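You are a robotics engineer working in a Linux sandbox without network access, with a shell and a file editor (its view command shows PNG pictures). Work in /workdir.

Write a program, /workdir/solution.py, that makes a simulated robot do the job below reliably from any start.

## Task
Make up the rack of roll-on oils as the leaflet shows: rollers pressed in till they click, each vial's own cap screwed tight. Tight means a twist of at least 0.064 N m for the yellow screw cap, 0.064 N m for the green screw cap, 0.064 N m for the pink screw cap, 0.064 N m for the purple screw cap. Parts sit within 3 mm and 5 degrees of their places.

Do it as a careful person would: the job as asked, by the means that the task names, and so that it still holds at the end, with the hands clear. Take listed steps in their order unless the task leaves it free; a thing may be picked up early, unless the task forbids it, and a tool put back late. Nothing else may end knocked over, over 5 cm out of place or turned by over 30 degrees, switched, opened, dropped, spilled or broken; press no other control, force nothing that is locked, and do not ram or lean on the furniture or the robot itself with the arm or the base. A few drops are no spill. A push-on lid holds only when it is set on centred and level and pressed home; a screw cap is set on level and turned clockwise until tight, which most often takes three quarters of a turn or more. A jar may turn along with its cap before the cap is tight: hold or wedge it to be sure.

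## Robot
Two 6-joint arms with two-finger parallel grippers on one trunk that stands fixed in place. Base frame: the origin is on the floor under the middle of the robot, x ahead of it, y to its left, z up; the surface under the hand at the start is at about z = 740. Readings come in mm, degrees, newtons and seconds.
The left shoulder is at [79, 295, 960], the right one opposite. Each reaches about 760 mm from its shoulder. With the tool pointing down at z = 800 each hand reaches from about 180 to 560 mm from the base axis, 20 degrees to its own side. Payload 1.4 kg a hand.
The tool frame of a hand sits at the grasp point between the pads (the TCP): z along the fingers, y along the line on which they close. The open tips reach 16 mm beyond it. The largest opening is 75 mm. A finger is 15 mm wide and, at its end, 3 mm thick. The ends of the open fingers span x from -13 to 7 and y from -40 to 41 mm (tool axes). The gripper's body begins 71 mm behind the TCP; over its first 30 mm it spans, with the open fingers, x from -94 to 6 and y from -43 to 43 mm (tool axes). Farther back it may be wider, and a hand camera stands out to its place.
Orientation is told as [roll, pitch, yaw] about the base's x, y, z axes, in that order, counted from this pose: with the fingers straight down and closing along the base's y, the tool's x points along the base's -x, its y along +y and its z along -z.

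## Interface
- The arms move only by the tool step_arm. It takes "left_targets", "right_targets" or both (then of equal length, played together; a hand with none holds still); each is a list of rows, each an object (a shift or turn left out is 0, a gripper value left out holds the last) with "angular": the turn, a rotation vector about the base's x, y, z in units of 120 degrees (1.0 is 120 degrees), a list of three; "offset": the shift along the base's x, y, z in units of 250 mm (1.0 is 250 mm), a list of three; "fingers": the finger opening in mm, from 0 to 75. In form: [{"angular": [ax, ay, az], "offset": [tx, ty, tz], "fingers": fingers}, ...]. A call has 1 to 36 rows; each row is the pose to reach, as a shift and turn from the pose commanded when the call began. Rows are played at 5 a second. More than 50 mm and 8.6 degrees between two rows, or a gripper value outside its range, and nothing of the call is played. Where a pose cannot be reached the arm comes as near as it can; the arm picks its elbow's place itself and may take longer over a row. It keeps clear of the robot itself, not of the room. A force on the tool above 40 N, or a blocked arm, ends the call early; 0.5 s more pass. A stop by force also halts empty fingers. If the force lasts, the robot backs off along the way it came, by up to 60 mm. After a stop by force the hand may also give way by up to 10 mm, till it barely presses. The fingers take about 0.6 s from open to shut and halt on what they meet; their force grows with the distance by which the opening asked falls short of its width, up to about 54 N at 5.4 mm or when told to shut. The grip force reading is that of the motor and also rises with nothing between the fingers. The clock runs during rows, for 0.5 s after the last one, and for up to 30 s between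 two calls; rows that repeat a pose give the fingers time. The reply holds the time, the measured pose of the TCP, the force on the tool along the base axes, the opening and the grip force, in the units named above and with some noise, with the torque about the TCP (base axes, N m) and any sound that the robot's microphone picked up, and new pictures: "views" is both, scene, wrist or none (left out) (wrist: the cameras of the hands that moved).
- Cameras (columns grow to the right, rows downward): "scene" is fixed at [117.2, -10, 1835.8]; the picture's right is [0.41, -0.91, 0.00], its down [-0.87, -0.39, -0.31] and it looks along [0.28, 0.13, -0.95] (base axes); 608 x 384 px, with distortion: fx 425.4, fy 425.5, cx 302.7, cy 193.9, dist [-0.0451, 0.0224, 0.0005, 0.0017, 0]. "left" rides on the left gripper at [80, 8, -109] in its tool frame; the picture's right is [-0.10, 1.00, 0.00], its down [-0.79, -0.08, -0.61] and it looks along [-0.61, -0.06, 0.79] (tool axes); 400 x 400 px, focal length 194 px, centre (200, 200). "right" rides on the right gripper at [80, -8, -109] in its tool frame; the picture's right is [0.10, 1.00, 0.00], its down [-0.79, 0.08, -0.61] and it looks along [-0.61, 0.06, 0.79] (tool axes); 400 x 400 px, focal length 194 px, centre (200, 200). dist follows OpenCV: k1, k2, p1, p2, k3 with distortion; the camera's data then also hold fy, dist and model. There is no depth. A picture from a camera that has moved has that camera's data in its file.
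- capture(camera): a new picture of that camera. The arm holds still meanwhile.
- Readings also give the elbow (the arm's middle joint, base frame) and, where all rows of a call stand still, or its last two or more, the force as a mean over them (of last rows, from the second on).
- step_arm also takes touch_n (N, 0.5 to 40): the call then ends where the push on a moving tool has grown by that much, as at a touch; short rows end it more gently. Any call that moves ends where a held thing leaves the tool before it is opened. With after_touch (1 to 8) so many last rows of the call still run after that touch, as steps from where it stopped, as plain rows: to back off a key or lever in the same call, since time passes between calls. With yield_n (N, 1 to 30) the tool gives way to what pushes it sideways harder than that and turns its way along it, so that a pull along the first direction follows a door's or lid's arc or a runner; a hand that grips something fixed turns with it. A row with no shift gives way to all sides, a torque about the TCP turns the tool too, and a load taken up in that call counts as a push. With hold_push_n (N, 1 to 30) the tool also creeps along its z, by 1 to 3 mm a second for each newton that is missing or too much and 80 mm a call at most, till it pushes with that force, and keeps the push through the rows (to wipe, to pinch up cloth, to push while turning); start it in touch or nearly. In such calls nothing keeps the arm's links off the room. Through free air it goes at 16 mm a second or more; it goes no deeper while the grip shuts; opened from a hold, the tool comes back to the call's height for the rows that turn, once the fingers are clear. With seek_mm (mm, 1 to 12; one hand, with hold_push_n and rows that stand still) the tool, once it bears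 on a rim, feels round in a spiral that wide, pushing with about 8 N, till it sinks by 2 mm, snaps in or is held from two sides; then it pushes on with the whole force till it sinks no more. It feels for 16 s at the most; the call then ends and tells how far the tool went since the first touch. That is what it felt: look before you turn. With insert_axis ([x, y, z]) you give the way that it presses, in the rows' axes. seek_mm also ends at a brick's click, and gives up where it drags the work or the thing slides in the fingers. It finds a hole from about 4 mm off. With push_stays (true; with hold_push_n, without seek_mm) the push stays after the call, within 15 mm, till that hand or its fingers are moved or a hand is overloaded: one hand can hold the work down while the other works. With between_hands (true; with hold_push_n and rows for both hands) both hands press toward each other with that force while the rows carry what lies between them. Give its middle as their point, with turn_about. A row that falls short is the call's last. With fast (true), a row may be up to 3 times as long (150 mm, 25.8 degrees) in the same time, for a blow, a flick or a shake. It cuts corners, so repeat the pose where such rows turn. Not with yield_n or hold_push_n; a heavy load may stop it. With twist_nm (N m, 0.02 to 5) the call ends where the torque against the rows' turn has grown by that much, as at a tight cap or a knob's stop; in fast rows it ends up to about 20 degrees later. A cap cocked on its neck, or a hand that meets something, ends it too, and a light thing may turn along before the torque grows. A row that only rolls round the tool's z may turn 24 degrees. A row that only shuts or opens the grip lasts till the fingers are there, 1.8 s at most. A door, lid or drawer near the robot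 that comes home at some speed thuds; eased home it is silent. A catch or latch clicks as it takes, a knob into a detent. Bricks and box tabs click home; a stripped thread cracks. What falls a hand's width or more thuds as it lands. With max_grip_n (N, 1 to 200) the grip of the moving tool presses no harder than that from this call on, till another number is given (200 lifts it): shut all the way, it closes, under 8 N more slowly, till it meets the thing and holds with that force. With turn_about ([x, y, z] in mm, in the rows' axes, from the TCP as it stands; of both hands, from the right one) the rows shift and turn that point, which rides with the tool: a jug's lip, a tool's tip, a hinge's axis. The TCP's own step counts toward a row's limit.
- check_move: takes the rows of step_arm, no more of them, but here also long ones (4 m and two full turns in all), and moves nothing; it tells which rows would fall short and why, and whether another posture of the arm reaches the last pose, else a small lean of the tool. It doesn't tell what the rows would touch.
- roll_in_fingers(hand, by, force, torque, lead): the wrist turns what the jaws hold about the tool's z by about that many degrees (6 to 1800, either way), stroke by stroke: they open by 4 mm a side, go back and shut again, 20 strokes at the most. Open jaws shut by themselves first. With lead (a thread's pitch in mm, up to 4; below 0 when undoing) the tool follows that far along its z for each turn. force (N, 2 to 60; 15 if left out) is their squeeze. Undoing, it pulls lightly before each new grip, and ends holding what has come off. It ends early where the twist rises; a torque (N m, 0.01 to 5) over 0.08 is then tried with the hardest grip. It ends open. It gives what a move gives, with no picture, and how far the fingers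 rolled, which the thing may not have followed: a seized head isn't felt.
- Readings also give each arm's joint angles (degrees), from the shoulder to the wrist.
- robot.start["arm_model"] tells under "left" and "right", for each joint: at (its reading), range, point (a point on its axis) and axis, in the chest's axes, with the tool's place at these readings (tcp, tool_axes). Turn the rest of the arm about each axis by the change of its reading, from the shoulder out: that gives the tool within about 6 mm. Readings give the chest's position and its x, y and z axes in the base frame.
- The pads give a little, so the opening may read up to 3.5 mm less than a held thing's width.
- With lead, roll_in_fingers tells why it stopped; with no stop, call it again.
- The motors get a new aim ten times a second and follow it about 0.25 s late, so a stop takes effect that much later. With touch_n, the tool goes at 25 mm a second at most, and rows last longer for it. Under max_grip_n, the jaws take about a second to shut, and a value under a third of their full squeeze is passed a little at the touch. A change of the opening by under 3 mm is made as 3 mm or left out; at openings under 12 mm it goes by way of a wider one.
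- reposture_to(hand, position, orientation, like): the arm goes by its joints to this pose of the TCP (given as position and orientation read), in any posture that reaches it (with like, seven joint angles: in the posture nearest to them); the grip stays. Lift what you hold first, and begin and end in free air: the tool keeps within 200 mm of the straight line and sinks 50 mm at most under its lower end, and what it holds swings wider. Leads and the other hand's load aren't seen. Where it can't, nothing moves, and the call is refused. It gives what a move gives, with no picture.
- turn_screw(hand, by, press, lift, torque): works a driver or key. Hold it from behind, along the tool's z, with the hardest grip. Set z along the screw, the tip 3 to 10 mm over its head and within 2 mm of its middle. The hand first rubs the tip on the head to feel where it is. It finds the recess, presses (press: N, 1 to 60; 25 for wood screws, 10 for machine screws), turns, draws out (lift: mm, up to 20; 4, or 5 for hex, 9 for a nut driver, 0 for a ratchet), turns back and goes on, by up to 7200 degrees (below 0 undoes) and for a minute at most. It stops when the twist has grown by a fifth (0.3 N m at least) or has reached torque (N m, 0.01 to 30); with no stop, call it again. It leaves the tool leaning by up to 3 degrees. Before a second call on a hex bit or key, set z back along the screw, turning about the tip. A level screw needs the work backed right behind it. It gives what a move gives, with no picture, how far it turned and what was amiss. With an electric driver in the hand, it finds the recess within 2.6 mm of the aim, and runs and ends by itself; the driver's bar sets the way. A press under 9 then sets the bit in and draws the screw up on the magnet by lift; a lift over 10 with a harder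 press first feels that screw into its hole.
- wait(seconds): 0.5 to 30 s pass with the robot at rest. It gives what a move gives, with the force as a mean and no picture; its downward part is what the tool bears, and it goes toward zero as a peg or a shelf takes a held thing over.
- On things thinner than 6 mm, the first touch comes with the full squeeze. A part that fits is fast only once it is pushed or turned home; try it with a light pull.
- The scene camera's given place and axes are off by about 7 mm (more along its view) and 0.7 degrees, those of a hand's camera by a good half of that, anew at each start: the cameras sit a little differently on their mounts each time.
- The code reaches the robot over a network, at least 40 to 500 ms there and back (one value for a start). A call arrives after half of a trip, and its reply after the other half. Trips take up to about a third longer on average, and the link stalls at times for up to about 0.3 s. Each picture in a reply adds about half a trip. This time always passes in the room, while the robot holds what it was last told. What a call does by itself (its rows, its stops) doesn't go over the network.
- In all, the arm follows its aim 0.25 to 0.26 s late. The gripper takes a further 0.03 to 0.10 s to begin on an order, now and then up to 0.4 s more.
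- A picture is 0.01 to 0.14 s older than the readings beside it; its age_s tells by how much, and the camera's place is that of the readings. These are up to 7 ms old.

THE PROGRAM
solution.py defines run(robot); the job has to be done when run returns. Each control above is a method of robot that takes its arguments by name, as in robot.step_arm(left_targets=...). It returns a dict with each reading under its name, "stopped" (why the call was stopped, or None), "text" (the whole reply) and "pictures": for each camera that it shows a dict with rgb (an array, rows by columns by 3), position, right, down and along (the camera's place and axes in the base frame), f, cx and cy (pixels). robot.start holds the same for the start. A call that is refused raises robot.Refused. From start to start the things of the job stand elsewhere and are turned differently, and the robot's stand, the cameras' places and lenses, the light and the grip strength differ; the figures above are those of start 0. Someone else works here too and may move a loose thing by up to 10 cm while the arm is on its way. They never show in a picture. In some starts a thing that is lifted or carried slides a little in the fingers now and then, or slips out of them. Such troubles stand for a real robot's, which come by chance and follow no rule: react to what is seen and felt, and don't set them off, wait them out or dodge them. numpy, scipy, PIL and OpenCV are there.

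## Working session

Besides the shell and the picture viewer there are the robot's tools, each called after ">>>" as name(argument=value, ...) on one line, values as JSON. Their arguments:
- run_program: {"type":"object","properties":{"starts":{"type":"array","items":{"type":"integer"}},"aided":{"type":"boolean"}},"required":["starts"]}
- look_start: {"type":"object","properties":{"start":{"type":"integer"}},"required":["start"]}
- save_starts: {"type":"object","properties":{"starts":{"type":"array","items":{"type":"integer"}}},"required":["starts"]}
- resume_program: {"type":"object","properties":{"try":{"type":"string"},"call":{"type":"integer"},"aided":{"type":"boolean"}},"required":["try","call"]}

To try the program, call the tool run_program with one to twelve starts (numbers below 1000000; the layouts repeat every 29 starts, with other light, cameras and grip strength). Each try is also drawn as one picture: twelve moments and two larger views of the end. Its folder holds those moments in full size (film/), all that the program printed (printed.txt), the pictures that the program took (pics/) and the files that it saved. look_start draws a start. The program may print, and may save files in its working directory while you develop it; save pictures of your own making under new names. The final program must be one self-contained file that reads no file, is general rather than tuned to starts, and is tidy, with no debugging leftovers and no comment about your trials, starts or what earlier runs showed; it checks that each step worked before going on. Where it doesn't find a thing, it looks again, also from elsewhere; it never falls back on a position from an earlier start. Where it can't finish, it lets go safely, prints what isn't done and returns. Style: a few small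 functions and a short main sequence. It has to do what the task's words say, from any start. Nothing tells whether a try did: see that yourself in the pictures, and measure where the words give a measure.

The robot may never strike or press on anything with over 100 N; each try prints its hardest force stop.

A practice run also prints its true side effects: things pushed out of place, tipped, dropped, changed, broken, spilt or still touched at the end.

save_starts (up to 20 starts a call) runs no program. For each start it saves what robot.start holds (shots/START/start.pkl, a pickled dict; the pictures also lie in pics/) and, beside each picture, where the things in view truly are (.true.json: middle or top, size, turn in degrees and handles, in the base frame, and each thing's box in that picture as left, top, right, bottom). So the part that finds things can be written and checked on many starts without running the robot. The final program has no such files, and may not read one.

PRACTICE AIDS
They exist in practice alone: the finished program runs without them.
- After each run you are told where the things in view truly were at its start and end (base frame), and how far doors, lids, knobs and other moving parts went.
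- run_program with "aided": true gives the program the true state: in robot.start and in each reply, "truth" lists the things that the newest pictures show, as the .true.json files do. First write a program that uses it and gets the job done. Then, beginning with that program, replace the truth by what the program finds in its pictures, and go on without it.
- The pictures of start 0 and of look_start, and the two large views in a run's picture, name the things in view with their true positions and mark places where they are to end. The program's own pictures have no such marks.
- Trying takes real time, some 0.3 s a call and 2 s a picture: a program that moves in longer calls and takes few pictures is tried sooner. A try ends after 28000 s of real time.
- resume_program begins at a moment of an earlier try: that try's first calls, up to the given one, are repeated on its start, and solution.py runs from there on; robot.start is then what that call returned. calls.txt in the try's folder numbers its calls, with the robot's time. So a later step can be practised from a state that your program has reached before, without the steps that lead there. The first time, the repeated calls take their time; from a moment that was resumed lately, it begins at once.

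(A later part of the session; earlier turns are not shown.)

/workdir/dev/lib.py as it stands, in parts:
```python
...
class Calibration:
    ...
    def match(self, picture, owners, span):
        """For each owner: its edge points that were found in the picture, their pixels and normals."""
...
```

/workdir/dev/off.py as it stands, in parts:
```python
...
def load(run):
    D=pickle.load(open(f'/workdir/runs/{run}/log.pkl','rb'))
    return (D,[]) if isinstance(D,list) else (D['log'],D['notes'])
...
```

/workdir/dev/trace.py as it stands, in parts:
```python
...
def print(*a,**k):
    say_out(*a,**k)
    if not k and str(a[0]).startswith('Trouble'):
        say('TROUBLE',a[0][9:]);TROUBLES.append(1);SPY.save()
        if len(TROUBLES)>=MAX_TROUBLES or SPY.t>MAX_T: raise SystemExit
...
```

View /workdir/dev/chk.png

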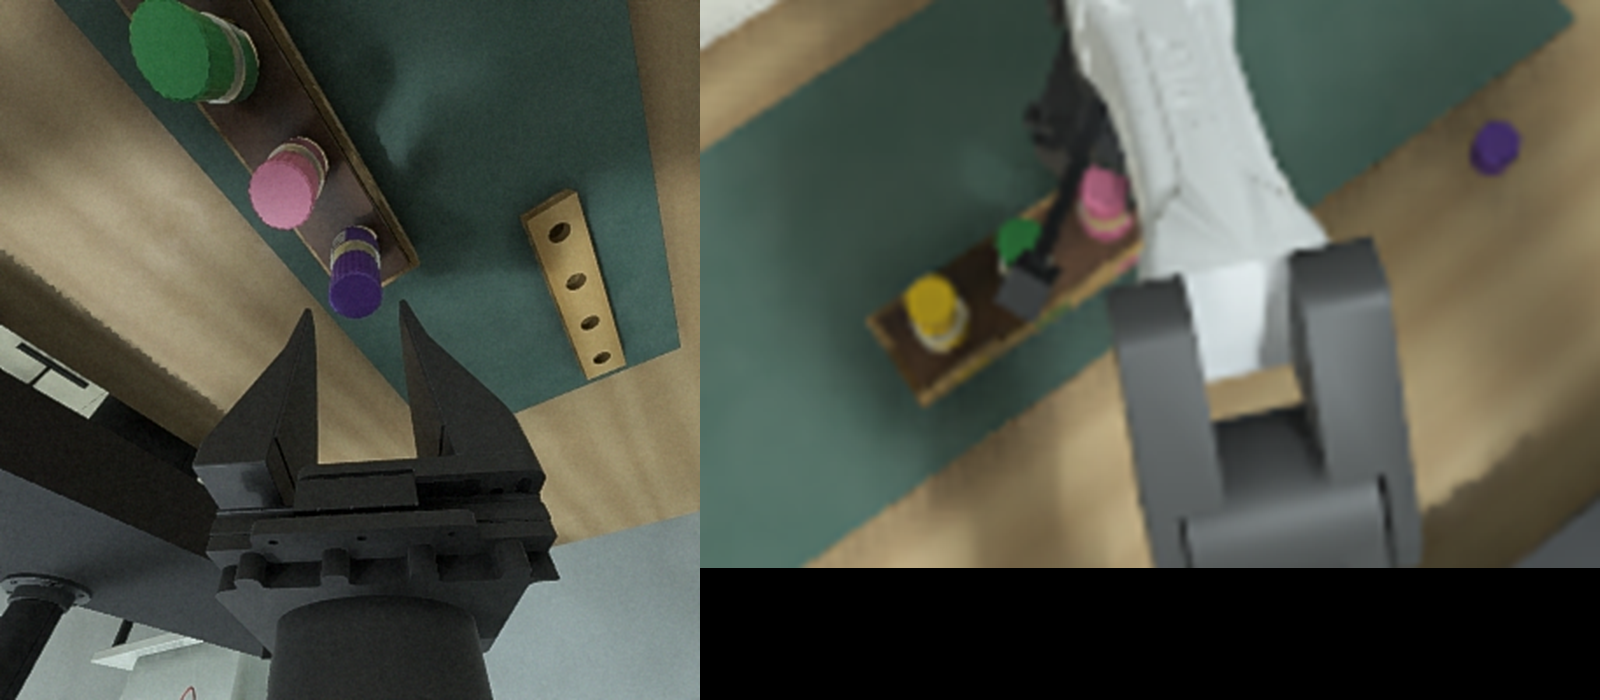

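```bash
cd /workdir/dev; cat tr.py; grep -n -B8 -A8 "TROUBLE" ../runs/043_start3030/trace.txt | cut -c1-220 | head -60
```

```text
import sys,glob
# tr.py RUN [n] : lines before each trouble ; tr.py RUN a b : call range
d=glob.glob(f'/workdir/runs/{sys.argv[1]}')[0];L=[l.rstrip()[:175] for l in open(d+'/trace.txt')]
if len(sys.argv)>3:
    for l in L:
        if int(sys.argv[2])<=int(l.split()[0])<=int(sys.argv[3]) and (len(sys.argv)>4 or '   ease' not in l): print(l[:4]+l[10:])
else:
    n=int(sys.argv[2]) if len(sys.argv)>2 else 4;keep=set()
    for k,l in enumerate(L):
        if 'TROUBLE' in l: keep|=set(range(k-n,k+1))
        if ' odd ' in l or 'missing' in l or '!!' in l and 'snap' not in l: keep.add(k)
    for k in sorted(keep): print(L[k][:4]+L[k][10:])
133- 188   354     ease [441.2 101.7 860.5] off [ 0.1 -1.6 -0.7] [-0.   0.1 -0.1]
134- 189   358     ease [441.2 101.7 848.5] off [-0.1  0.2  0.5] [ 0.2 -0.1  0. ]
135- 190   360     press 8 off [-1.4 -0.2 -1.4] F [1.  1.1 9.6]
136- 191   362    !! snap None
137- 191   362     press 15 off [-2.8 -1.9 -4.7] F [-0.4 -0.9 13.9]
138- 192   364     press 21 off [-4.3 -1.7 -6.6] F [ 1.3  0.6 20.3]
139- 193   367     press 3.5 off [-0.8  0.2 -1.4] F [1.1 0.8 4.1]
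140- 193   367   release roller [445.6 107.  818.6]
141: 194   368 TROUBLE the right arm was stopped: out of reach.
142- 231   425 SURVEY {'block': [561.0, -150.0, 90.0], 'board': [506.0, 78.0, -90.0], 'base': [446.0, 79.0, 270.0]}
143- 231   425   rack ['vial roller!', 'vial roller!', 'vial', 'vial']
144- 231   425 STEP fit_roller pink
145- 231   425 plan roller right lean 40 cost 0  -> [320. 100. 740.] T0
146- 233   435   locate roller [620.  -6. 760.] T0 | true T0 err [-0.8 -1.1  0. ] q 0.62
147- 235   437   locate roller [620.  -6. 760.] T0 | true T0 err [-0.4 -0.7  0. ] q 0.50
148- 237   442     ease [612.7 -10.2 773.7] off [1.1 0.4 1. ] [ 0.2 -0.1  0.1]
149- 240   446   load 15.5 true-est in tool [-2.1  0.1 -0.3] T0/0
```

```bash
cd /workdir/dev; cat src/50_*.py src/20_*.py
```

```text
# ---------------------------------------------------------------- moving an arm

STIFFNESS = np.radians([80.0, 80, 80, 10, 10, 10])
SHAKE = np.array([0.45, 1.1, -1.1, 0.6, 0.55, 0.6])
HOVER = 45.0
PARKED = {side: tool_pose((230, 500 * side, 960), 50 * side) for side in HAND}


def joint_path(side, corners, step=35):
    """Even steps of the joints from the first corner through the others, each short enough for a row."""
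    path = []
    for start, end in zip(corners, corners[1:]):
        poses = [forward(side, q)[0] for q in np.linspace(start, end, 5)]
        longest = max(max(np.linalg.norm(b[:3, 3] - a[:3, 3]) / step, np.linalg.norm(turn_between(a, b)) / 7.5)
                      for a, b in zip(poses, poses[1:]))
        path += list(np.linspace(start, end, int(4 * longest) + 2)[1:])
    return path


def between(poses, step, degrees=5.0):
    """Even steps on straight lines from the first pose through the others."""
    steps = []
    for start, end in zip(poses, poses[1:]):
        distance, angle = np.linalg.norm(end[:3, 3] - start[:3, 3]), np.linalg.norm(turn_between(start, end))
        count = int(max(distance / step, angle / degrees)) + 1
        steps += [blend(start, end, k / count) for k in range(1, count + 1)]
    return steps


def shaken(path, strength=0.6, fading=8):
    """A path with a slight shaking that keeps the joints from sticking, and that dies away at the path's end."""
    rows = [*path, *[path[-1]] * fading]
    shares = [strength] * len(path) + list(np.linspace(0, 0.8, fading)[::-1])
    return [q + SHAKE * share * (-1) ** k for k, (q, share) in enumerate(zip(rows, shares))]


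def yielding(side, pose, point):
    """How far the joints give for each newton that lifts a point of the tool, and the most that is not felt as a block."""
    q = backward(side, pose)
    joints = forward(side, q)[1]
    give = np.cross(joints[:, 1], carry(pose, point) - joints[:, 0])[:, 2] / 1000 / STIFFNESS
    return give, min(11.5 / np.abs(give).max(), 132 / np.linalg.norm((forward(side, q + give)[0] - pose)[:3, 3]))


def bearing_down(calibration, side, pose, force, point):
    """The aim at which the soft joints keep the tool at a pose while a point of it pushes down with a force."""
    give, most = yielding(side, pose, point)
    return calibration.readings(side, pose) - give * min(force, most)


class Arm:
    """Takes true poses, sends the rows that lead there and keeps the newest readings."""

    def __init__(self, robot, side, calibration):
        self.robot, self.side, self.name, self.calibration = robot, side, HAND[side], calibration
        self.cast, self.heard = None, ''
        self.note(robot.start)
        self.home = self.q
        self.reposture(PARKED[side])

    def reposture(self, read):
        """Goes to a pose as the motors read it, which also makes sure of where the arm aims."""
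        axes = (read @ FINGERS_DOWN)[:3, :3]
        angles = np.degrees([np.arctan2(axes[2, 1], axes[2, 2]), -np.arcsin(axes[2, 0]), np.arctan2(axes[1, 0], axes[0, 0])])
        self.note(self.robot.reposture_to(hand=self.name, position=read[:3, 3].tolist(), orientation=angles.tolist()))
        self.aim = backward(self.side, read)

    def note(self, reply):
        roll, pitch, yaw = reply[f'{self.name}_orientation']
        read = shift(*reply[f'{self.name}_position']) @ turn(z=yaw) @ turn(y=pitch) @ turn(x=roll) @ FINGERS_DOWN
        self.q = backward(self.side, read)
        if np.isnan(self.q).any():
            self.q = np.delete(reply[f'{self.name}_joint angles'], 2)
        self.opening = reply[f'{self.name}_grip_width']
        self.heard += str(reply.get('heard') or '')
        self.reply = reply

    @property
    def tool(self):
        return self.calibration.tool(self.side, self.q)

    def play(self, path, fingers=None, **options):
        """Plays joint angles as rows."""
        for first in range(0, len(path), 36):
            start, part = forward(self.side, self.aim)[0], path[first:first + 36]
            rows = [{'offset': list((pose[:3, 3] - start[:3, 3]) / 250), 'angular': list(turn_between(start, pose) / 120),
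                     **({} if fingers is None else {'fingers': float(fingers)})}
                    for pose in (forward(self.side, q)[0] for q in part)]
            self.note(self.robot.step_arm(**{f'{self.name}_targets': rows}, **options))
            self.aim = part[-1]
            if self.reply['stopped'] or any(words in self.reply['text'] for words in ('out of reach', 'the measured one')):
                self.aim = self.q
                raise Trouble(f"the {self.name} arm was stopped: {self.reply['stopped'] or 'out of reach'}")

    def paced(self, path):
        """A path with more rows where the joints' errors change, since these follow only slowly."""
        corners = [self.aim, *path]
        drifts = self.calibration.drift(self.side, np.array([forward(self.side, q)[0] for q in corners]))
        counts = np.minimum(np.abs(np.diff(drifts, axis=0)).max(1) / 0.8, 20).astype(int) + 1
        return [q for start, end, count in zip(corners, path, counts) for q in np.linspace(start, end, count + 1)[1:]]

    def through(self, poses, step, degrees=5.0):
        """The joints' path on straight lines from where the arm aims through poses."""
        start = self.calibration.tool(self.side, self.aim)
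        return self.paced([self.calibration.readings(self.side, pose) for pose in between([start, *poses], step, degrees)])

    def slide(self, pose, step=12, fingers=None):
        path = self.through([pose], step)
        self.play(path + path[-1:], fingers)

    def ease(self, pose, step=6, fingers=None):
        """Goes straight to a pose and comes to rest right there. Tells how far above it the tool has stayed."""
        self.play(shaken(self.through([pose], step)), fingers)
        return self.tool[2, 3] - pose[2, 3]

    def rise(self, step=6):
        """Goes straight up to hovering height, or as near to that as the arm reaches."""
        poses = np.array([shift(z=share * HOVER) @ self.tool for share in (1, 0.7, 0.4)])
        self.play(shaken(self.through([poses[np.argmax(self.calibration.leeway(self.side, poses) > -3)]], step), fading=1))

    def press(self, pose, force, point, rows=4):
        aim = bearing_down(self.calibration, self.side, pose, force, point)
        self.play(shaken(list(np.linspace(self.aim, aim, rows + 1)[1:]), 0.5, 4))

    def grip(self, opening, force=200, rows=3):
        self.play([self.aim] * rows, min(opening, 75), max_grip_n=force)

    def picture(self):
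        reply = self.robot.capture(camera=self.name)
        picture = Picture(self.side, reply['pictures'][self.name]['rgb'], self.q, self.opening, self.cast)
        self.cast = picture.cast
        self.calibration.place(picture)
        return picture


# ---------------------------------------------------------------- arm and gripper

JOINT_LOW = np.array([-148.0, -88, 18, -88, 2, -118])
JOINT_HIGH = np.array([173.0, 118, 175, 88, 178, 118])
LINKS = ((20, 0, 0), (0, 0, 264), (245, 0, 60), (0, 0, -74), (0, 0, 0), (-44, 0, -166.3))
WRIST_TO_TCP = np.array([44.0, 0, 166.3])

# A finger's thickness and the x of its back edge, by the distance from its tip. Its front face is flat.
TIP_Z, FINGER_FRONT = 14.5, 7.0
FINGER_DEPTH = (0, 4, 10, 16, 22, 30, 40, 55, 68, 82)
FINGER_THICK = (2, 2.7, 3.75, 4.8, 5.8, 7.6, 11, 17, 21, 24)
FINGER_BACK = (-8, -11.6, -17, -21, -24.7, -29.6, -36, -50, -70, -94)

FOCAL, CENTRE, PIXELS = 194.1, 199.5, 400


def shoulder(side):
    return np.array([60.0, 300.0 * side, 960.0])


def forward(side, q):
    """The tool's pose at joint angles q, with each joint's point and axis."""
    axes = ((0, 0, -side), (0, 1, 0), (0, 1, 0), (0, 1, 0), (side, 0, 0), (0, 0, side))
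    pose, joints = shift(*shoulder(side)), []
    for axis, angle, link in zip(np.array(axes, float), q - np.array([0, 0, 90, 90, 90, 0]), LINKS):
        joints.append((pose[:3, 3], pose[:3, :3] @ axis))
        pose = pose @ turn(*axis * angle) @ shift(*link)
    return pose @ FINGERS_DOWN, np.array(joints)


def backward(side, poses):
    """The joint angles of one or many poses; not a number where the arm is too short."""
    axes = poses[..., :3, :3]
    wrist = poses[..., :3, 3] - axes @ WRIST_TO_TCP - shoulder(side)
    swing = np.arctan2(wrist[..., 1], wrist[..., 0])
    cos, sin = np.cos(swing)[..., None], np.sin(swing)[..., None]
    flipped = axes * [-1, 1, -1]
    outward = cos * flipped[..., 0, :] + sin * flipped[..., 1, :]
    across = cos * flipped[..., 1, :] - sin * flipped[..., 0, :]
    pitch = np.arctan2(outward[..., 2], flipped[..., 2, 2])
    x = np.hypot(wrist[..., 0], wrist[..., 1]) - 20 + 74 * np.sin(pitch)
    z = wrist[..., 2] + 74 * np.cos(pitch)
    upper, fore = 264.0, np.hypot(245, 60)
    with np.errstate(invalid='ignore'):
        bend = np.arccos((x * x + z * z - upper ** 2 - fore ** 2) / (2 * upper * fore))
    lift = np.arctan2(x, z) - np.arctan2(fore * np.sin(bend), upper + fore * np.cos(bend))
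    elbow = bend + np.arctan2(60, 245)
    return np.degrees(np.stack([-side * swing, lift, elbow, pitch - lift - elbow + np.pi,
                                np.pi / 2 - side * np.arcsin(np.clip(across[..., 2], -1, 1)),
                                side * np.arctan2(across[..., 0], across[..., 1])], -1))


def weight_levers(side, q):
    """The lever of the hand's weight about each joint, in units of 100 mm."""
    tool, joints = forward(side, q)
    return (np.cross(carry(tool, (-44, 0, -106)) - joints[:, 0], -UP) * joints[:, 1]).sum(1) / 100


def camera_mount(side):
    """The hand camera in the tool's frame, by design: x to the picture's right, y down it, z along the view."""
    along = unit([-0.609, -0.0597 * side, 0.791])
    right = unit(np.cross([-0.787, -0.077 * side, -0.612], along))
    mount = shift(80, 8 * side, -109.5)
    mount[:3, :3] = np.c_[right, np.cross(along, right), along]
    return mount


def finger_corners(opening, depths=FINGER_DEPTH):
    """The corners of both fingers' cross sections: finger, section, corner, xyz."""
    thick, back = np.interp(depths, FINGER_DEPTH, FINGER_THICK), np.interp(depths, FINGER_DEPTH, FINGER_BACK)
    one = np.array([[(x, opening / 2 + y, TIP_Z - d) for x, y in ((FINGER_FRONT, 0), (FINGER_FRONT, t), (b, t), (b, 0))]
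                    for d, t, b in zip(depths, thick, back)])
    return np.array([one, one * [1, -1, 1]])


def box_corners(xs, ys, zs):
    return np.array([(x, y, z) for x in xs for y in ys for z in zs], float)
```

```bash
cd /workdir/dev; python3 - <<'E'
import pickle
d=pickle.load(open('../runs/043_start3030/log.pkl','rb'))
L=d['log']
print(type(L[0]), len(L))
for k,e in enumerate(L):
    t=str(e)
    if 'out of reach' in t:
        print(k)
        if isinstance(e,dict):
            for kk,v in e.items(): print(kk, str(v)[:1500])
        else:
            for v in e: print(str(v)[:1800])
E
```

```text
<class 'dict'> 576
194
name step_arm
args {'max_grip_n': 200}
o {'stopped': None, 'text': "time_s: 368.2\nleft_position: [233.3, 491.2, 960.6]\nleft_orientation: [1.3, 3.6, 47.0]\nleft_ft_force: [0.4, 1.0, -1.0]\nleft_mean force: [0.32, 0.7, -0.06]\nleft_wrist_torque: [-0.01, 0.02, -0.01]\nleft_grip_width: 75.0\nleft_grip_force: 0.1\nleft_joint angles: [-47.0, 10.0, 0.0, 98.9, 74.7, 91.3, 0.0]\nleft_elbow: [105.0, 348.0, 1219.8]\nright_position: [439.8, 112.8, 854.2]\nright_orientation: [1.4, -27.5, 44.7]\nright_ft_force: [-1.7, -0.7, 0.5]\nright_mean force: [-1.42, -1.15, -0.22]\nright_wrist_torque: [0.04, -0.02, 0.03]\nright_grip_width: 27.4\nright_grip_force: 0.0\nright_joint angles: [47.1, 55.6, 0.0, 53.1, 43.8, 89.7, 2.1]\nright_elbow: [221.9, -125.9, 1109.1]\nright hand out of reach, approached as far as the arm can: row 1 (row 1: the arm can't take that pose from this posture; short by 0.0 mm and 3.0 degrees)\nright joints allow a turn about the tool's z of: [120.0, -120.0]\nchest position: [0.0, 0.1, 960.1]\nchest axes: [[1.0, 0.0, 0.0], [0.0, 1.0, 0.0], [0.0, 0.0, 1.0]]", 'time_s': 368.2, 'left_position': [233.3, 491.2, 960.6], 'left_orientation': [1.3, 3.6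, 47.0], 'left_ft_force': [0.4, 1.0, -1.0], 'left_mean force': [0.32, 0.7, -0.06], 'left_wrist_torque': [-0.01, 0.02, -0.01], 'left_grip_width': 75.0, 'left_grip_force': 0.1, 'left_joint angles': [-47.0, 10.0, 0.0, 98.9, 74.7, 91.3, 0.0], 'left_elbow': [105.0, 348.0, 1219.8], 'right_position': [439.8, 112.8, 854.2], 'right_orientation': [1.4, -27.5, 44.7], 'right_ft_force': [-1
```

```bash
cd /workdir/dev; cat src/70_*.py
```

```text
# ---------------------------------------------------------------- hands at work

SURVEY = {LEFT: ((340, 440, -30, -15), (500, 440, -90, -15), (500, 260, -120, -15), (500, 150, -25, 25),
                 (500, 80, 90, -15), (500, 200, 90, -15), (500, 380, 120, -15)),
          RIGHT: ((420, -380, -90, -15), (420, -140, -90, -15), (340, -20, 0, 0), (500, -280, 0, 25),
                  (500, -320, 90, -15), (540, -260, 120, -15), (500, -140, 120, -15))}
SURVEY_CHANGES = ((0, 0, 0, 0), (-50, 50, 15, 25), (-50, -50, 15, -25))
SQUEEZE = {'vial': 25, 'roller': 30, 'cap': 20, 'plate': 30, 'base': 25}
PECKS = [np.zeros(3), *2.5 * ring(6)[[0, 3, 1, 4, 2, 5]], *4.5 * ring(4)]


@dataclass
class Load:
    """A part in an arm's fingers: its pose in the tool's frame, the tool's pose when it was taken, the seat it is in."""
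    arm: Arm
    part: Part
    grip: Grip
    hold: np.ndarray
    origin: np.ndarray
    seat: np.ndarray = None


def in_place(box, pictures, with_ends=True):
    """Whether pictures have shown a box's sides and ends where they are thought to be."""
    sides, ends = sum(picture.support[box] for picture in pictures)
    return sides >= 15 and (ends >= 5 or not with_ends)


class Bench:
    """Both arms and what they know of the room."""

    def __init__(self, robot):
        self.calibration = Calibration()
        self.room = Room(self.calibration)
        self.arms = {side: Arm(robot, side, self.calibration) for side in HAND}
        self.mishaps = (Trouble, robot.Refused, ValueError)
        self.load, self.busy, self.failures, self.unsure = None, None, 0, True

    # ------------------------------------------------------------ going and looking

    def park(self, arm):
        if np.linalg.norm(forward(arm.side, arm.aim)[0][:3, 3] - PARKED[arm.side][:3, 3]) > 70:
            self.travel(arm, PARKED[arm.side], 75)

    def go(self, arm, pose, fingers=None):
        self.park(self.arms[-arm.side])
        self.busy = arm.side
        self.travel(arm, pose, fingers)

    def travel(self, arm, pose, fingers):
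        """Takes the tool to a pose through free air, over the things on the way."""
        start, end = arm.aim, self.calibration.readings(arm.side, pose)
        carried, best = (self.load.part,) if self.load and self.load.arm is arm else (), None
        for lift in (0, 3, 6, 9, 13, 18):
            raised = np.array([0, -lift, 0, 0, 0, 0])
            path = joint_path(arm.side, [start, start + raised, end + raised, end] if lift else [start, end])
            tools = np.array([self.calibration.tool(arm.side, q) for q in [start, *joint_path(arm.side, [start, *path], 10)]])
            gaps = self.room.hand_gaps(arm.side, tools, max(arm.opening, fingers or 0), carried).min(0)
            if carried:
                gaps = np.min([gaps, *self.room.gaps(tools @ self.load.hold, self.load.part.skin(), carried)], 0)
            steps = np.arange(len(gaps))
            shortfall = (np.minimum(22, np.minimum(gaps[0] - 3 + steps, gaps[-1] - 3 + steps[::-1])) - gaps).max()
            if best is None or shortfall < best[0]:
                best = shortfall, path
            if shortfall <= 0:
                break
        arm.play(arm.paced(best[1]) + best[1][-1:], fingers)

    def viewpoint(self, arm, tool):
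        """A pose farther off than hovering over a tool's pose, where the open hand has room."""
        views = np.array([shift(z=HOVER + up) @ tool @ shift(z=-back)
                          for up, back in ((70, 0), (45, 35), (25, 45), (25, 0), (0, 0))])
        gaps = self.room.hand_gaps(arm.side, views, 75).min(0)
        leeway = self.calibration.leeway(arm.side, views)
        return views[np.argmax(np.minimum(gaps, 15) + np.minimum(leeway, 10) - 99 * (leeway < 3))]

    def look(self, arm, box=None):
        """Takes a picture and learns from it; a box that is named is measured anew."""
        for name in self.calibration.boxes - {'board'}:
            self.calibration.loosen(name, (3, 3, 1) if name == box else (0.5, 0.5, 0.2))
        picture = arm.picture()
        picture.support = self.calibration.learn(picture, [*self.calibration.boxes] + ['tool'] * (arm.opening > 70), (9, 4, 2))
        self.room.follow_base()
        if self.load:
            self.check_load(picture)
        return picture

    def look_round(self, part):
        """Close pictures of a part from three sides."""
        pictures, side = [], self.busy
        for _ in range(3):
            side, tool = next_view(self.room, part, side, pictures)
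            self.go(self.arms[side], tool, 75)
            pictures.append(self.look(self.arms[side]))
        return pictures

    def close_in(self, arm, at_base, heights, fingers=None):
        """Comes down over a pose that goes with the base, measuring the base on the way. Gives the pictures."""
        pictures = []
        for height in heights:
            self.go(arm, shift(z=height) @ at_base(), fingers)
            pictures.append(self.look(arm, 'base'))
            if len(pictures) == 1 and not in_place('base', pictures):
                self.go(arm, self.viewpoint(arm, shift(z=height - HOVER) @ at_base()))
                pictures.append(self.look(arm, 'base'))
            if not in_place('base', pictures, not self.calibration.plate_seated):
                raise Trouble('the base is no longer where it was')
        return pictures

    def tour(self, change):
        """Pictures of the whole table from both hands' cameras."""
        pictures = []
        for side, arm in self.arms.items():
            for x, y, heading, lean in SURVEY[side]:
                pose = tool_pose(np.add((x, y, 930), change[:3]), heading + change[3], lean)
                if self.calibration.leeway(side, pose) > 1:
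                    self.go(arm, pose, 75)
                    pictures.append(arm.picture())
        return pictures

    def find_boxes(self, pictures):
        if 'board' not in self.calibration.boxes:
            for side in HAND:
                self.calibration.find_fingers([picture for picture in pictures if picture.side == side])
            self.calibration.find_board(pictures)
        for picture in pictures:
            self.calibration.place(picture, 8)
        for name in ('base', 'block') if self.calibration.plate_seated else ('base', 'block', 'plate'):
            self.calibration.set_box(name, search_box(self.calibration, name, pictures)[0])
        for picture in pictures:
            self.calibration.learn(picture, [*self.calibration.boxes, 'tool'], (8, 4, 2))
        self.room.leaflet = search_leaflet(pictures)

    def survey(self):
        """Finds all that is not in the rack yet. What is missing is looked for again from elsewhere."""
        room, pictures = self.room, []
        for count in range(len(SURVEY_CHANGES)):
            fresh = self.tour(SURVEY_CHANGES[(count + self.failures // 2) % len(SURVEY_CHANGES)])
            self.find_boxes(fresh)
            room.follow_base()
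            pictures = fresh + pictures[:len(fresh)]
            for part in room.loose():
                part.pose = None
            for part in room.loose():
                part.pose = search_part(room, part, pictures)
            if all(part.pose is not None for part in room.loose()):
                break
        vials = room.loose('vial')
        shares = [dict(zip(COLOURS, np.zeros(4) if vial.pose is None else band_colours(vial, apart(room, vial, pictures))))
                  for vial in vials]
        order = max(permutations(vial.colour for vial in vials), key=lambda order: sum(map(dict.get, shares, order)))
        for vial, colour in zip(vials, order):
            vial.colour = colour

    def sees(self, camera, part):
        """Whether a camera has a part in its picture, with nothing in between."""
        off_centre = np.abs(project(camera, part.middle[None]) - CENTRE).max()
        return off_centre < 190 and self.room.in_sight(part, camera[None, :3, 3])[0]

    def locate(self, part, pictures, newest=1):
        """Measures a part's pose in close pictures, of which the newest must bear it out."""
        if part.kind in BOXES:
            if not in_place(part.kind, pictures[-1:], part.kind == 'plate'):
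                raise Trouble(f'the {part.name} is no longer where it was')
            part.pose = self.room.box_part(part.kind).pose
            return
        pictures = apart(self.room, part, [picture for picture in pictures if self.sees(picture.camera, part)] or pictures)
        pose = settle(part, fit_at_rest(self.room, part, part.middle, pictures), pictures[-2:])
        if likeness(replace(part, pose=pose), pictures[-newest:]) < FAIR[part.kind] or self.room.is_taken(part, pose):
            raise Trouble(f'the {part.name} is no longer where it was')
        part.pose = pose
        if part.kind == 'vial':
            shares = band_colours(part, pictures)
            if shares.max() > 0.05 + shares[COLOURS.index(part.colour)]:
                raise Trouble(f'the {part.name} has another colour')

    def review(self, part, seat):
        """Looks from three sides whether a part is in a seat, and takes note of that."""
        part.seat = seat
        self.room.follow_base()
        if likeness(part, self.look_round(part), 2) < IN_SEAT[part.kind]:
            part.seat = part.pose = None

    # ------------------------------------------------------------ taking and putting

    def tool_for(self, arm, part, frame, grip, but=()):
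        tools, costs = best_tools(self.room, arm.side, part, frame, [grip], but)
        return tools[0] if np.isfinite(costs[0]) else None

    def approach(self, part, seat, but, boldness):
        """Plans a part's next move and hovers over it, planning anew if it lies otherwise than thought."""
        round_about, near, hidden = [], [], False
        for _ in range(6):
            if (hidden or part.pose[2, 2] < 0.99) and not round_about:
                round_about, near = self.look_round(part), []
                self.locate(part, round_about, 3)
            goal = self.calibration.box('base') @ seat
            side, grip, place = next_move(self.room, part, goal, but, boldness)
            arm, planned = self.arms[side], part.pose
            tool = self.tool_for(arm, part, grip.frame(part), grip)
            hidden = part.kind not in BOXES and not self.sees(shift(z=HOVER) @ tool @ camera_mount(side), part)
            if hidden and not round_about:
                continue
            for far in (True, False):
                self.go(arm, self.viewpoint(arm, tool) if far else shift(z=HOVER) @ tool, 75 if far else grip.opening)
                near = [*near[-2:], self.look(arm, part.kind)]
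                self.locate(part, round_about + near)
                before, tool = tool, self.tool_for(arm, part, grip.frame(part), grip)
                if tool is None or part.pose[:3, 2] @ planned[:3, 2] < 0.9 or np.linalg.norm((tool - before)[:3, 3]) > 25:
                    break
            else:
                return arm, grip, tool, None if place is goal else place
        raise Trouble(f'it stays unclear how the {part.name} lies')

    def pick(self, arm, part, grip, tool):
        arm.slide(shift(z=HOVER - 5) @ tool)
        high = arm.ease(tool)
        if 2 < high < 6:
            high = arm.ease(shift(z=-high) @ tool) - high
        if high > 3.5:
            raise Trouble(f'the fingers met something on their way to the {part.name}')
        arm.grip(0, SQUEEZE[part.kind], 6)
        low, high = (WIDTH[part.kind] - 6, grip.opening - 6) if grip.loose else (WIDTH[part.kind] - 3.5, WIDTH[part.kind] + 1.5)
        if not low < arm.opening < high:
            raise Trouble(f'the fingers did not close on the {part.name}')
        off = inverse(arm.tool) @ tool
        kept = shift(off[0, 3], 0, off[2, 3]) @ turn(y=turn_between(np.eye(4), off)[1])
        hold = kept @ (inverse(tool) @ part.pose if grip.loose else grip.hold)
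        self.load = Load(arm, part, replace(grip, hold=kept @ grip.hold), hold, arm.tool)
        self.calibration.boxes.discard(part.kind)
        arm.rise(12)
        self.check_load(arm.picture())

    def check_load(self, picture):
        """Makes sure that the load sits in the fingers as it was taken."""
        arm, part = self.load.arm, self.load.part
        if arm.opening < WIDTH[part.kind] - 6 or part.kind not in BOXES and has_slid(part, self.load.hold, picture):
            raise Trouble(f'the {part.name} has slid in the fingers')

    def release(self):
        arm, part = self.load.arm, self.load.part
        part.pose, part.seat, self.load = arm.tool @ self.load.hold, self.load.seat, None
        arm.grip(arm.opening + min(SPARE[part.kind], 13))
        arm.rise()

    def confirm(self, arm, part):
        """Makes sure that a part that was left in the rack is there."""
        if likeness(part, [self.look(arm, 'base')], 2) < IN_SEAT[part.kind]:
            self.review(part, part.seat)
        if part.seat is None:
            raise Trouble(f'the {part.name} is not in its place')

    def tool_at(self, place, but=()):
        """The tool's pose that has the load at a place."""
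        return best_tools(self.room, self.load.arm.side, self.load.part, place, [self.load.grip], but)[0][0]

    def put_down(self, tool):
        arm = self.load.arm
        self.go(arm, shift(z=HOVER) @ tool)
        arm.ease(shift(z=-1) @ tool)
        self.release()

    def fetch(self, part, seat, but):
        """Takes a part up in a grip that suits its seat, after standing it up or bringing it nearer if need be."""
        for count in range(7):
            arm, grip, tool, place = self.approach(part, seat, but, max(self.failures + count // 2 - 1, 0))
            self.pick(arm, part, grip, tool)
            if place is None:
                return arm
            self.put_down(self.tool_at(place))
        raise Trouble(f'the {part.name} does not stand up')

    def hover(self, seat, but, entry):
        """Brings the load over its seat, measuring where the base is. Gives the tool's pose at the seat."""
        def at_seat():
            return self.tool_at(self.calibration.box('base') @ seat, but)

        self.close_in(self.load.arm, at_seat, (entry + 35, entry + 6))
        return at_seat()

    def lower_in(self, seat, but, entry, depth, limit):
        """Lowers the load from above the rim, here and there, till it sinks in. Yields the tool's pose at the seat.

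        Asked for another, it goes on to where the load sinks deeper."""
        arm, tool = self.load.arm, self.hover(seat, but, entry)
        for peck in PECKS:
            arm.ease(shift(*peck + UP * entry) @ tool, 4)
            high = arm.ease(shift(*peck + UP * depth) @ tool, 2)
            if high < limit:
                self.load.seat = seat
                yield shift(*peck) @ tool
                self.load.seat, limit = None, high - 2.5
            arm.slide(shift(*peck + UP * entry) @ tool, 4)
        raise Trouble(f'the {self.load.part.name} does not go in')

    def take_hold(self, part, force, but):
        """Sets the open fingers round a part in the rack. Gives the arm, the poses of a clockwise turn and close pictures."""
        side, sweep = best_sweep(self.room, part, force, but)
        arm, planned, opening = self.arms[side], part.pose, WIDTH[part.kind] + SPARE[part.kind]
        pictures = self.close_in(arm, lambda: shift(*(part.pose - planned)[:3, 3]) @ sweep[0], (HOVER, 22), opening)
        sweep = shift(*(part.pose - planned)[:3, 3]) @ sweep
        if arm.ease(sweep[0], 4) > 4:
            raise Trouble(f'the fingers met something on their way to the {part.name}')
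        return arm, sweep, pictures

    def take_back(self, arm, part):
        """Makes a part in the rack, which the fingers hold, a load that is to be set down on a free spot."""
        hold, part.seat = inverse(arm.tool) @ part.pose, None
        self.load = Load(arm, part, Grip(hold, arm.opening + SPARE[part.kind], 0, 0), hold, arm.tool)
        self.load.origin = self.tool_at(resting(self.room, part.kind, RESTS[part.kind][0], free_spots(self.room, part, 1))[0])

    def let_go(self):
        """After trouble: eases off, leaves a load in its seat or puts it back where it was taken, and lifts the hands clear."""
        for arm in self.arms.values():
            with suppress(Trouble):
                arm.play(list(np.linspace(arm.aim, arm.q, 5)))
            mine = self.load is not None and self.load.arm is arm
            if mine and (self.load.seat is not None or arm.opening < 8):
                self.load.part.seat, self.load, mine = self.load.seat, None, False
            with suppress(Trouble):
                if not mine:
                    arm.grip(max(arm.opening, 20) + 12)
                if arm.tool[2, 3] < 900:
                    arm.rise()
            arm.reposture(forward(arm.side, arm.q)[0])
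        if self.load:
            self.put_down(self.load.origin)

    def retire(self):
        """Brings both hands, empty, back to where they began."""
        for _ in range(3):
            with suppress(*self.mishaps):
                if self.unsure:
                    self.let_go()
                self.unsure = True
                for arm in self.arms.values():
                    self.park(arm)
                for arm in self.arms.values():
                    self.travel(arm, self.calibration.tool(arm.side, arm.home), 75)
                return
```

```bash
cd /workdir/dev; grep -n "TRUNK" src/*.py; grep -n -A22 "def leeway" src/40_*.py; python3 - <<'E'
import pickle,glob,re
for f in sorted(glob.glob('../runs/0[34]*/log.pkl')):
    try: L=pickle.load(open(f,'rb'))['log']
    except Exception as e: continue
    for k,e in enumerate(L):
        t=e.get('o',{}).get('text','') if isinstance(e.get('o'),dict) else ''
        if 'out of reach' in t:
            m=re.search(r'(left|right) hand out of reach[^\n]*',t)
            s=m.group(1)
            print(f[8:22],k,e['o'][s+'_position'],e['o'][s+'_joint angles'],e['o'][s+'_elbow'],m.group(0)[60:220])
E
```

```text
src/60_room.py:6:LEAFLET_HALF_WIDTH, LEAFLET_LEAN, TRUNK_FRONT, TRUNK_TOP, TABLE_FRONT = 210, 36, 195, 885, 215
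src/60_room.py:131:        distance = np.minimum(self.from_leaflet(points), outside([points[:, 0] - TRUNK_FRONT, points[:, 2] - TRUNK_TOP]))
134:    def leeway(self, side, poses):
135-        """How many degrees each pose keeps from the nearest end of a joint and from a straight arm; below 0 out of reach."""
136-        true, read = backward(side, poses), self.rough_readings(side, poses)
137-        room = np.minimum(np.minimum(true, read) - JOINT_LOW, JOINT_HIGH - np.maximum(true, read)).min(-1)
138-        bent = read[..., 2] - 22 - np.linalg.norm(self.state[self.index[side, 'stand']][:2])
139-        return np.nan_to_num(np.minimum(room, bent), nan=-90.0)
140-
141-    def box(self, name, state=None):
142-        x, y, heading = (self.state if state is None else state)[self.index[name]]
143-        return shift(x, y) @ turn(z=heading)
144-
145-    def set_box(self, name, place, spread=(5, 5, 2)):
146-        """Starts afresh with a box at x, y and heading."""
147-        index = self.index[name]
148-        self.state[index] = place
149-        self.covariance[index, :] = self.covariance[:, index] = 0
150-        self.covariance[index, index] = np.square(spread)
151-        self.boxes.add(name)
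152-
153-    def loosen(self, name, spread):
154-        self.covariance[self.index[name], self.index[name]] += np.square(spread)
155-
156-    def moved(self, side, q):
036_start130/l 16 [310.2, 129.8, 901.0] [73.4, 29.7, 0.0, 103.2, 6.1, 145.9, 57.9] [103.1, -155.1, 1189.1] ow 24 (row 24: the arm would meet the robot's body; short by 29.0 mm and 3.0 degrees)
036_start130/l 17 [309.9, 129.8, 900.0] [73.4, 29.9, 0.0, 103.2, 6.1, 145.9, 58.0] [103.1, -155.1, 1189.1] ow 1 (row 1: the arm would meet the robot's body; short by 7.0 mm and 0.0 degrees)
036_start130/l 22 [386.0, 173.8, 1064.1] [54.0, 51.6, 0.0, 18.3, 65.4, 88.8, 14.9] [192.9, -115.9, 1123.7] ow 1 (row 1: the arm can't take that pose from this posture; short by 7.0 mm and 2.0 degrees)
037_start130/l 201 [439.6, 113.2, 854.8] [47.2, 54.7, 0.0, 54.8, 42.3, 89.6, 2.1] [220.0, -127.2, 1113.0] ow 1 (row 1: the arm can't take that pose from this posture; short by 0.0 mm and 4.0 degrees)
043_start3030/ 194 [439.8, 112.8, 854.2] [47.1, 55.6, 0.0, 53.1, 43.8, 89.7, 2.1] [221.9, -125.9, 1109.1] ow 1 (row 1: the arm can't take that pose from this posture; short by 0.0 mm and 3.0 degrees)
```

```bash
cd /workdir/dev; grep -n " 36[0-9]\.[0-9] s" ../runs/043_start3030/calls.txt; cat devhooks.py | head -50; python3 - <<'E'
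import pickle
L=pickle.load(open('../runs/043_start3030/log.pkl','rb'))['log']
for e in L[189:198]:
    o=e['o']; print(e['name'], e['args'], o.get('time_s'), o.get('right_position'), o.get('right_orientation'), o.get('right_joint angles'), o.get('right_grip_width'))
print(L[194].keys())
E
```

```text
190:190 360.1 s step_arm
191:191 362.2 s step_arm
192:192 364.4 s step_arm
193:193 367.0 s step_arm
194:194 368.2 s step_arm
195:195 369.8 s step_arm
import pickle, time, traceback, io, os, resource
np.set_printoptions(precision=1, suppress=True, linewidth=200)
class Spy:
    def __init__(s, robot):
        s.r = robot; s.start = robot.start; s.Refused = robot.Refused; s.log = [dict(name='start', args={}, o=s.slim(robot.start))]; s.notes=[]; s.truth=[]; s.t=0; s.first=0
    def slim(s,o): return {k:v for k,v in o.items() if k not in('pictures','arm_model')}
    def __getattr__(s, name):
        if name.startswith('__'): raise AttributeError(name)
        def call(**k):
            o = getattr(s.r, name)(**k); s.log.append(dict(name=name, args={a:b for a,b in k.items() if 'targets' not in a}, o=s.slim(o)))
            if name=='capture': s.truth=o.get('truth') or []
            s.t=o.get('time_s',s.t)
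            if o.get('heard') or o.get('stopped'): say('   !!',o.get('heard'),o.get('stopped'))
            return o
        return call
    @property
    def n(s): return s.first+len(s.log)-1
    def note(s, tag, **k): s.notes.append(dict(tag=tag, call=s.n, **k))
    def save(s): pickle.dump(dict(log=s.log, notes=s.notes, first=s.first), open('log.pkl', 'wb'))
SPY=None
def say(*a):
    with open('trace.txt','a') as f: print(f'{SPY.n:4d} {SPY.t:5.0f}',*a,file=f)
def truth_of(things,name): return [t for t in things if name in t['name']]
def checkpoint(name,obj):
    class Q(pickle.Pickler):
        def persistent_id(s,o):
            if o is SPY: return 'robot'
            if o is SPY.Refused: return 'refused'
            if isinstance(o,type) and globals().get(o.__name__) is o: return 'class '+o.__name__
    for a in obj.arms.values(): a.reply={k:v for k,v in a.reply.items() if k!='pictures'}
    with open(f'cp_{SPY.n}_{name}.pkl','wb') as f: Q(f).dump(obj)
def restore(path):
    class U(pickle.Unpickler):
        def persistent_load(s,k): return SPY if k=='robot' else SPY.Refused if k=='refused' else globals()[k[6:]]
    SPY.first=int(os.path.basename(path).split('_')[1])
    return U(open(path,'rb')).load()
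step_arm {} 357.9 [440.5, 113.0, 856.0] [1.6, -27.9, 44.7] [47.0, 55.1, 0.0, 53.7, 43.3, 89.5, 2.0] 15.4
step_arm {} 360.1 [439.2, 112.6, 853.0] [1.5, -27.4, 44.6] [47.2, 55.5, 0.0, 53.5, 43.6, 89.7, 2.3] 15.4
step_arm {} 362.2 [437.7, 111.0, 849.5] [1.7, -26.8, 44.8] [47.1, 55.6, 0.0, 54.0, 43.5, 89.3, 2.0] 15.4
step_arm {} 364.4 [436.2, 111.2, 847.5] [2.0, -26.2, 44.8] [47.1, 56.2, 0.0, 53.0, 44.5, 89.1, 2.1] 15.4
step_arm {} 367.0 [439.8, 113.0, 853.0] [1.6, -27.4, 44.7] [47.1, 55.7, 0.0, 53.1, 43.8, 89.5, 2.1] 15.4
step_arm {'max_grip_n': 200} 368.2 [439.8, 112.8, 854.2] [1.4, -27.5, 44.7] [47.1, 55.6, 0.0, 53.1, 43.8, 89.7, 2.1] 27.4
step_arm {} 369.8 [439.8, 112.8, 854.2] [1.4, -27.5, 44.7] [47.1, 55.6, 0.0, 53.1, 43.8, 89.7, 2.1] 27.4
step_arm {'max_grip_n': 200} 371.0 [439.8, 112.8, 854.2] [1.4, -27.5, 44.7] [47.1, 55.6, 0.0, 53.1, 43.8, 89.7, 2.1] 27.4
reposture_to {'hand': 'left', 'position': [233.59999999999997, 490.9, 960.6000000000001], 'orientation': [1.3000000000000094, 3.599999999999971, 46.99999999999999]} 371.8 [439.9, 112.8, 854.2] [1.4, -27.5, 44.7] [47.1, 55.6, 0.0, 53.1, 43.8, 89.7, 2.1] 27.4
dict_keys(['name', 'args', 'o'])
```

```bash
cd /workdir; cp solution.py dev/final_043.py; cat > solution.py <<'E'
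import re
def show(tag, o):
    t=o['text']
    print(tag, [l for l in t.split('\n') if not re.match(r'(left|right)_|chest|time_s', l)])
def run(robot):
    z={'offset':[0,0,0],'angular':[0,0,0]}
    show('zero', robot.check_move(right_targets=[z]*3))
    show('open', robot.check_move(right_targets=[dict(z,fingers=27.4)]*3))
    for ax in range(3):
        for s in (-1,1):
            o=[0,0,0]; o[ax]=s*4/250
            show(f'shift {ax} {s}', robot.check_move(right_targets=[{'offset':o}]*2))
            o=[0,0,0]; o[ax]=s*2/120
            show(f'turn {ax} {s}', robot.check_move(right_targets=[{'angular':o}]*2))
    o=robot.step_arm(right_targets=[z]*3); show('step zero', o); print(o['right_position'],o['right_orientation'])
    o=robot.step_arm(right_targets=[dict(z,fingers=27.4)]*3, max_grip_n=200); show('step open', o); print(o['right_position'],o['right_orientation'])
    o=robot.step_arm(right_targets=[z]*3); show('step zero', o); print(o['right_position'],o['right_orientation'])
E
```

```text
(no output)
```

>>> resume_program(try="043_start3030", call=193, aided=true)

```text
start 3030: the program ran to its end; ended at 372 s after 17 calls; force stops 0; side effects: none; picture: runs/045_start3030/film.png
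truly, at the start (base frame, mm): bamboo base middle [445.0, 80.0, 763.0], turned -90.0 degrees; hole plate middle [545.0, 90.0, 756.0], turned -90.0 degrees; yellow oil vial middle [453.0, 236.0, 786.0], turned -55.0 degrees; green oil vial middle [465.0, 365.0, 786.0], turned 48.0 degrees; pink oil vial middle [607.0, 394.0, 786.0], turned 158.0 degrees; purple oil vial middle [403.0, 387.0, 786.0], turned -26.0 degrees; roller insert middle [643.0, 208.0, 751.0], turned 145.0 degrees; yellow screw cap middle [496.0, -294.0, 753.0], turned -174.0 degrees; roller insert middle [619.0, -3.0, 760.0], turned 76.0 degrees; green screw cap middle [486.0, -219.0, 763.0], turned 93.0 degrees; roller insert middle [597.0, -248.0, 760.0], turned 11.0 degrees; pink screw cap middle [467.0, -171.0, 763.0], turned 166.0 degrees; roller insert middle [542.0, -244.0, 760.0], turned 39.0 degrees; purple screw cap middle [251.0, -117.0, 754.0], turned 85.0 degrees; oil board middle [505.0, 80.0, 744.0], turned -90.0 degrees; roller block middle [560.0, -148.0, 755.0], turned -90.0 degrees
truly, at the end (base frame, mm): bamboo base middle [445.0, 81.0, 763.0], turned -90.0 degrees; hole plate middle [445.0, 81.0, 778.0], turned -90.0 degrees; yellow oil vial middle [446.0, 164.0, 792.0], turned -71.0 degrees; green oil vial middle [446.0, 109.0, 792.0], turned 10.0 degrees; pink oil vial middle [444.0, 53.0, 792.0], turned 143.0 degrees; purple oil vial middle [445.0, -3.0, 792.0], turned -78.0 degrees; roller insert middle [643.0, 208.0, 751.0], turned 145.0 degrees; yellow screw cap middle [496.0, -294.0, 753.0], turned -174.0 degrees; roller insert middle [619.0, -3.0, 760.0], turned 76.0 degrees; green screw cap middle [486.0, -219.0, 763.0], turned 94.0 degrees; roller insert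 middle [446.0, 109.0, 832.0], turned 55.0 degrees; pink screw cap middle [467.0, -171.0, 763.0], turned 166.0 degrees; roller insert middle [446.0, 164.0, 832.0], turned 60.0 degrees; purple screw cap middle [251.0, -117.0, 754.0], turned 85.0 degrees; oil board middle [505.0, 80.0, 744.0], turned -90.0 degrees; roller block middle [560.0, -148.0, 755.0], turned -90.0 degrees
zero ['every row is in reach']
open ['every row is in reach']
shift 0 -1 ['every row is in reach']
turn 0 -1 ['every row is in reach']
shift 0 1 ['every row is in reach']
turn 0 1 ['every row is in reach']
shift 1 -1 ['every row is in reach']
turn 1 -1 ['every row is in reach']
shift 1 1 ['every row is in reach']
turn 1 1 ['every row is in reach']
shift 2 -1 ['every row is in reach']
turn 2 -1 ['every row is in reach']
shift 2 1 ['every row is in reach']
turn 2 1 ['every row is in reach']
step zero ["right joints allow a turn about the tool's z of: [120.0, -120.0]"]
[440.0, 112.7, 853.4] [1.6, -27.4, 44.7]
step open ["right hand out of reach, approached as far as the arm can: row 1 (row 1: the arm can't take that pose from this posture; short by 0.0 mm and 3.0 degrees)", "right joints allow a turn about the tool's z of: [120.0, -120.0]"]
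[440.0, 112.9, 854.2] [1.4, -27.5, 44.7]
step zero ["right joints allow a turn about the tool's z of: [120.0, -120.0]"]
[440.0, 112.9, 854.2] [1.4, -27.5, 44.7]
```

```bash
cd /workdir; grep -n -B4 reposture runs/044_start4007/calls.txt | cut -d: -f2- | sed 's/^[0-9]*-//' | tr '\n' ';' | cut -c1-1500; echo; grep -l "out of reach" runs/038*/printed.txt; grep -n -B4 reposture runs/038_start1010/calls.txt | cut -d: -f2- | sed 's/^[0-9]*-//' | tr '\n' ';' | cut -c1-1200; cat runs/038_start1010/printed.txt
```

```text
1 1.9 s reposture_to;2 3.7 s reposture_to;3 5.5 s step_arm;4 6.9 s step_arm;5 7.9 s reposture_to;6 9.7 s step_arm;7 11.1 s step_arm;8 12.1 s reposture_to;-;40 83.6 s step_arm;41 83.9 s capture;42 86.0 s step_arm;43 87.4 s step_arm;44 88.4 s reposture_to;45 90.2 s step_arm;46 91.8 s step_arm;47 94.5 s step_arm;48 95.5 s reposture_to;-;232 515.8 s step_arm;233 517.2 s step_arm;234 519.0 s step_arm;235 520.5 s step_arm;236 521.5 s reposture_to;237 523.3 s step_arm;238 524.8 s step_arm;239 527.5 s step_arm;240 528.5 s reposture_to;-;311 674.0 s step_arm;312 675.7 s step_arm;313 677.5 s step_arm;314 678.9 s step_arm;315 679.9 s reposture_to;316 681.7 s step_arm;317 683.4 s step_arm;318 686.1 s step_arm;319 687.0 s reposture_to;

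runs/038_start1010/printed.txt
1 1.2 s reposture_to;2 2.5 s reposture_to;3 4.3 s step_arm;4 5.7 s step_arm;5 6.8 s reposture_to;6 8.6 s step_arm;7 10.1 s step_arm;8 11.1 s reposture_to;-;280 666.6 s step_arm;281 668.3 s step_arm;282 670.1 s step_arm;283 671.6 s step_arm;284 672.6 s reposture_to;285 674.4 s step_arm;286 676.1 s step_arm;287 678.7 s step_arm;288 679.8 s reposture_to;-;321 748.9 s step_arm;322 749.2 s capture;323 751.5 s step_arm;324 752.9 s step_arm;325 753.9 s reposture_to;326 755.8 s step_arm;327 757.4 s step_arm;328 759.7 s step_arm;329 760.7 s reposture_to;
Trouble: the right arm was stopped: out of reach.
Trouble: the roller is no longer where it was.
The rack is made up.
```

```bash
cd /workdir; sed -n '226,234p;305,313p' runs/044_start4007/calls.txt | tr '\n' ';'; cat > solution.py <<'E'
import re
def show(tag, o):
    t=o['text']
    print(tag, [l for l in t.split('\n') if not re.match(r'(left|right)_|chest|time_s', l)], o['right_position'],o['right_orientation'],o['right_joint angles'],o['right_grip_width'])
def run(robot):
    show('start', robot.start)
    z={'offset':[0,0,0],'angular':[0,0,0]}
    show('zero', robot.check_move(right_targets=[z]*3)) if 0 else None
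    show('step zero', robot.step_arm(right_targets=[z]*3))
E
```

```text
226 499.0 s capture;227 502.1 s step_arm;228 505.7 s step_arm;229 508.1 s step_arm;230 510.5 s step_arm;231 512.9 s step_arm;232 515.8 s step_arm;233 517.2 s step_arm;234 519.0 s step_arm;305 657.9 s step_arm;306 661.5 s step_arm;307 663.9 s step_arm;308 666.4 s step_arm;309 668.8 s step_arm;310 671.2 s step_arm;311 674.0 s step_arm;312 675.7 s step_arm;313 677.5 s step_arm;
```

>>> resume_program(try="044_start4007", call=233, aided=true)

```text
start 4007: the program ran to its end; ended at 519 s after 1 calls; force stops 0; side effects: none; picture: runs/046_start4007/film.png
truly, at the start (base frame, mm): bamboo base middle [445.0, -20.0, 763.0], turned -90.0 degrees; hole plate middle [545.0, -10.0, 756.0], turned -90.0 degrees; yellow oil vial middle [479.0, 193.0, 786.0], turned -89.0 degrees; green oil vial middle [400.0, 194.0, 786.0], turned -77.0 degrees; pink oil vial middle [554.0, 255.0, 786.0], turned 4.0 degrees; purple oil vial middle [340.0, -32.0, 754.0], turned -90.0 degrees; roller insert middle [644.0, -145.0, 751.0], turned 65.0 degrees; yellow screw cap middle [465.0, -288.0, 763.0], turned 43.0 degrees; roller insert middle [610.0, -114.0, 760.0], turned 89.0 degrees; green screw cap middle [386.0, -196.0, 763.0], turned 113.0 degrees; roller insert middle [591.0, -313.0, 760.0], turned 56.0 degrees; pink screw cap middle [442.0, -195.0, 763.0], turned 38.0 degrees; roller insert middle [516.0, -199.0, 760.0], turned 78.0 degrees; purple screw cap middle [444.0, -342.0, 763.0], turned 60.0 degrees; roller block middle [560.0, -248.0, 755.0], turned -90.0 degrees; oil board middle [505.0, -20.0, 744.0], turned -90.0 degrees
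truly, at the end (base frame, mm): bamboo base middle [446.0, -18.0, 763.0], turned -90.0 degrees; hole plate middle [446.0, -18.0, 778.0], turned -90.0 degrees; yellow oil vial middle [447.0, 67.0, 792.0], turned -105.0 degrees; green oil vial middle [446.0, 9.0, 792.0], turned -108.0 degrees; pink oil vial middle [445.0, -45.0, 792.0], turned -34.0 degrees; purple oil vial middle [446.0, -103.0, 792.0], turned -67.0 degrees; roller insert middle [644.0, -145.0, 751.0], turned 65.0 degrees; yellow screw cap middle [465.0, -288.0, 763.0], turned 43.0 degrees; roller insert middle [610.0, -114.0, 760.0], turned 89.0 degrees; green screw cap middle [386.0, -196.0, 763.0], turned 113.0 degrees; roller insert middle [591.0, -313.0, 760.0], turned 56.0 degrees; pink screw cap middle [442.0, -195.0, 763.0], turned 37.0 degrees; roller insert middle [447.0, 67.0, 832.0], turned 107.0 degrees; purple screw cap middle [444.0, -342.0, 763.0], turned 60.0 degrees; oil board middle [505.0, -20.0, 744.0], turned -90.0 degrees; oil leaflet middle [788.0, 52.0, 873.0], turned -93.0 degrees
start ["right hand out of reach, approached as far as the arm can: row 1 (row 1: the arm can't take that pose from this posture; short by 0.0 mm and 3.0 degrees)", "right joints allow a turn about the tool's z of: [120.0, -120.0]"] [441.9, 69.2, 847.6] [-1.5, -21.3, 45.7] [44.4, 54.0, 0.0, 56.0, 48.6, 91.1, -1.1] 27.3
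step zero ["right joints allow a turn about the tool's z of: [120.0, -120.0]"] [441.1, 69.6, 847.8] [-1.5, -21.3, 45.7] [44.5, 54.0, 0.0, 56.0, 48.6, 91.1, -1.1] 27.3
```

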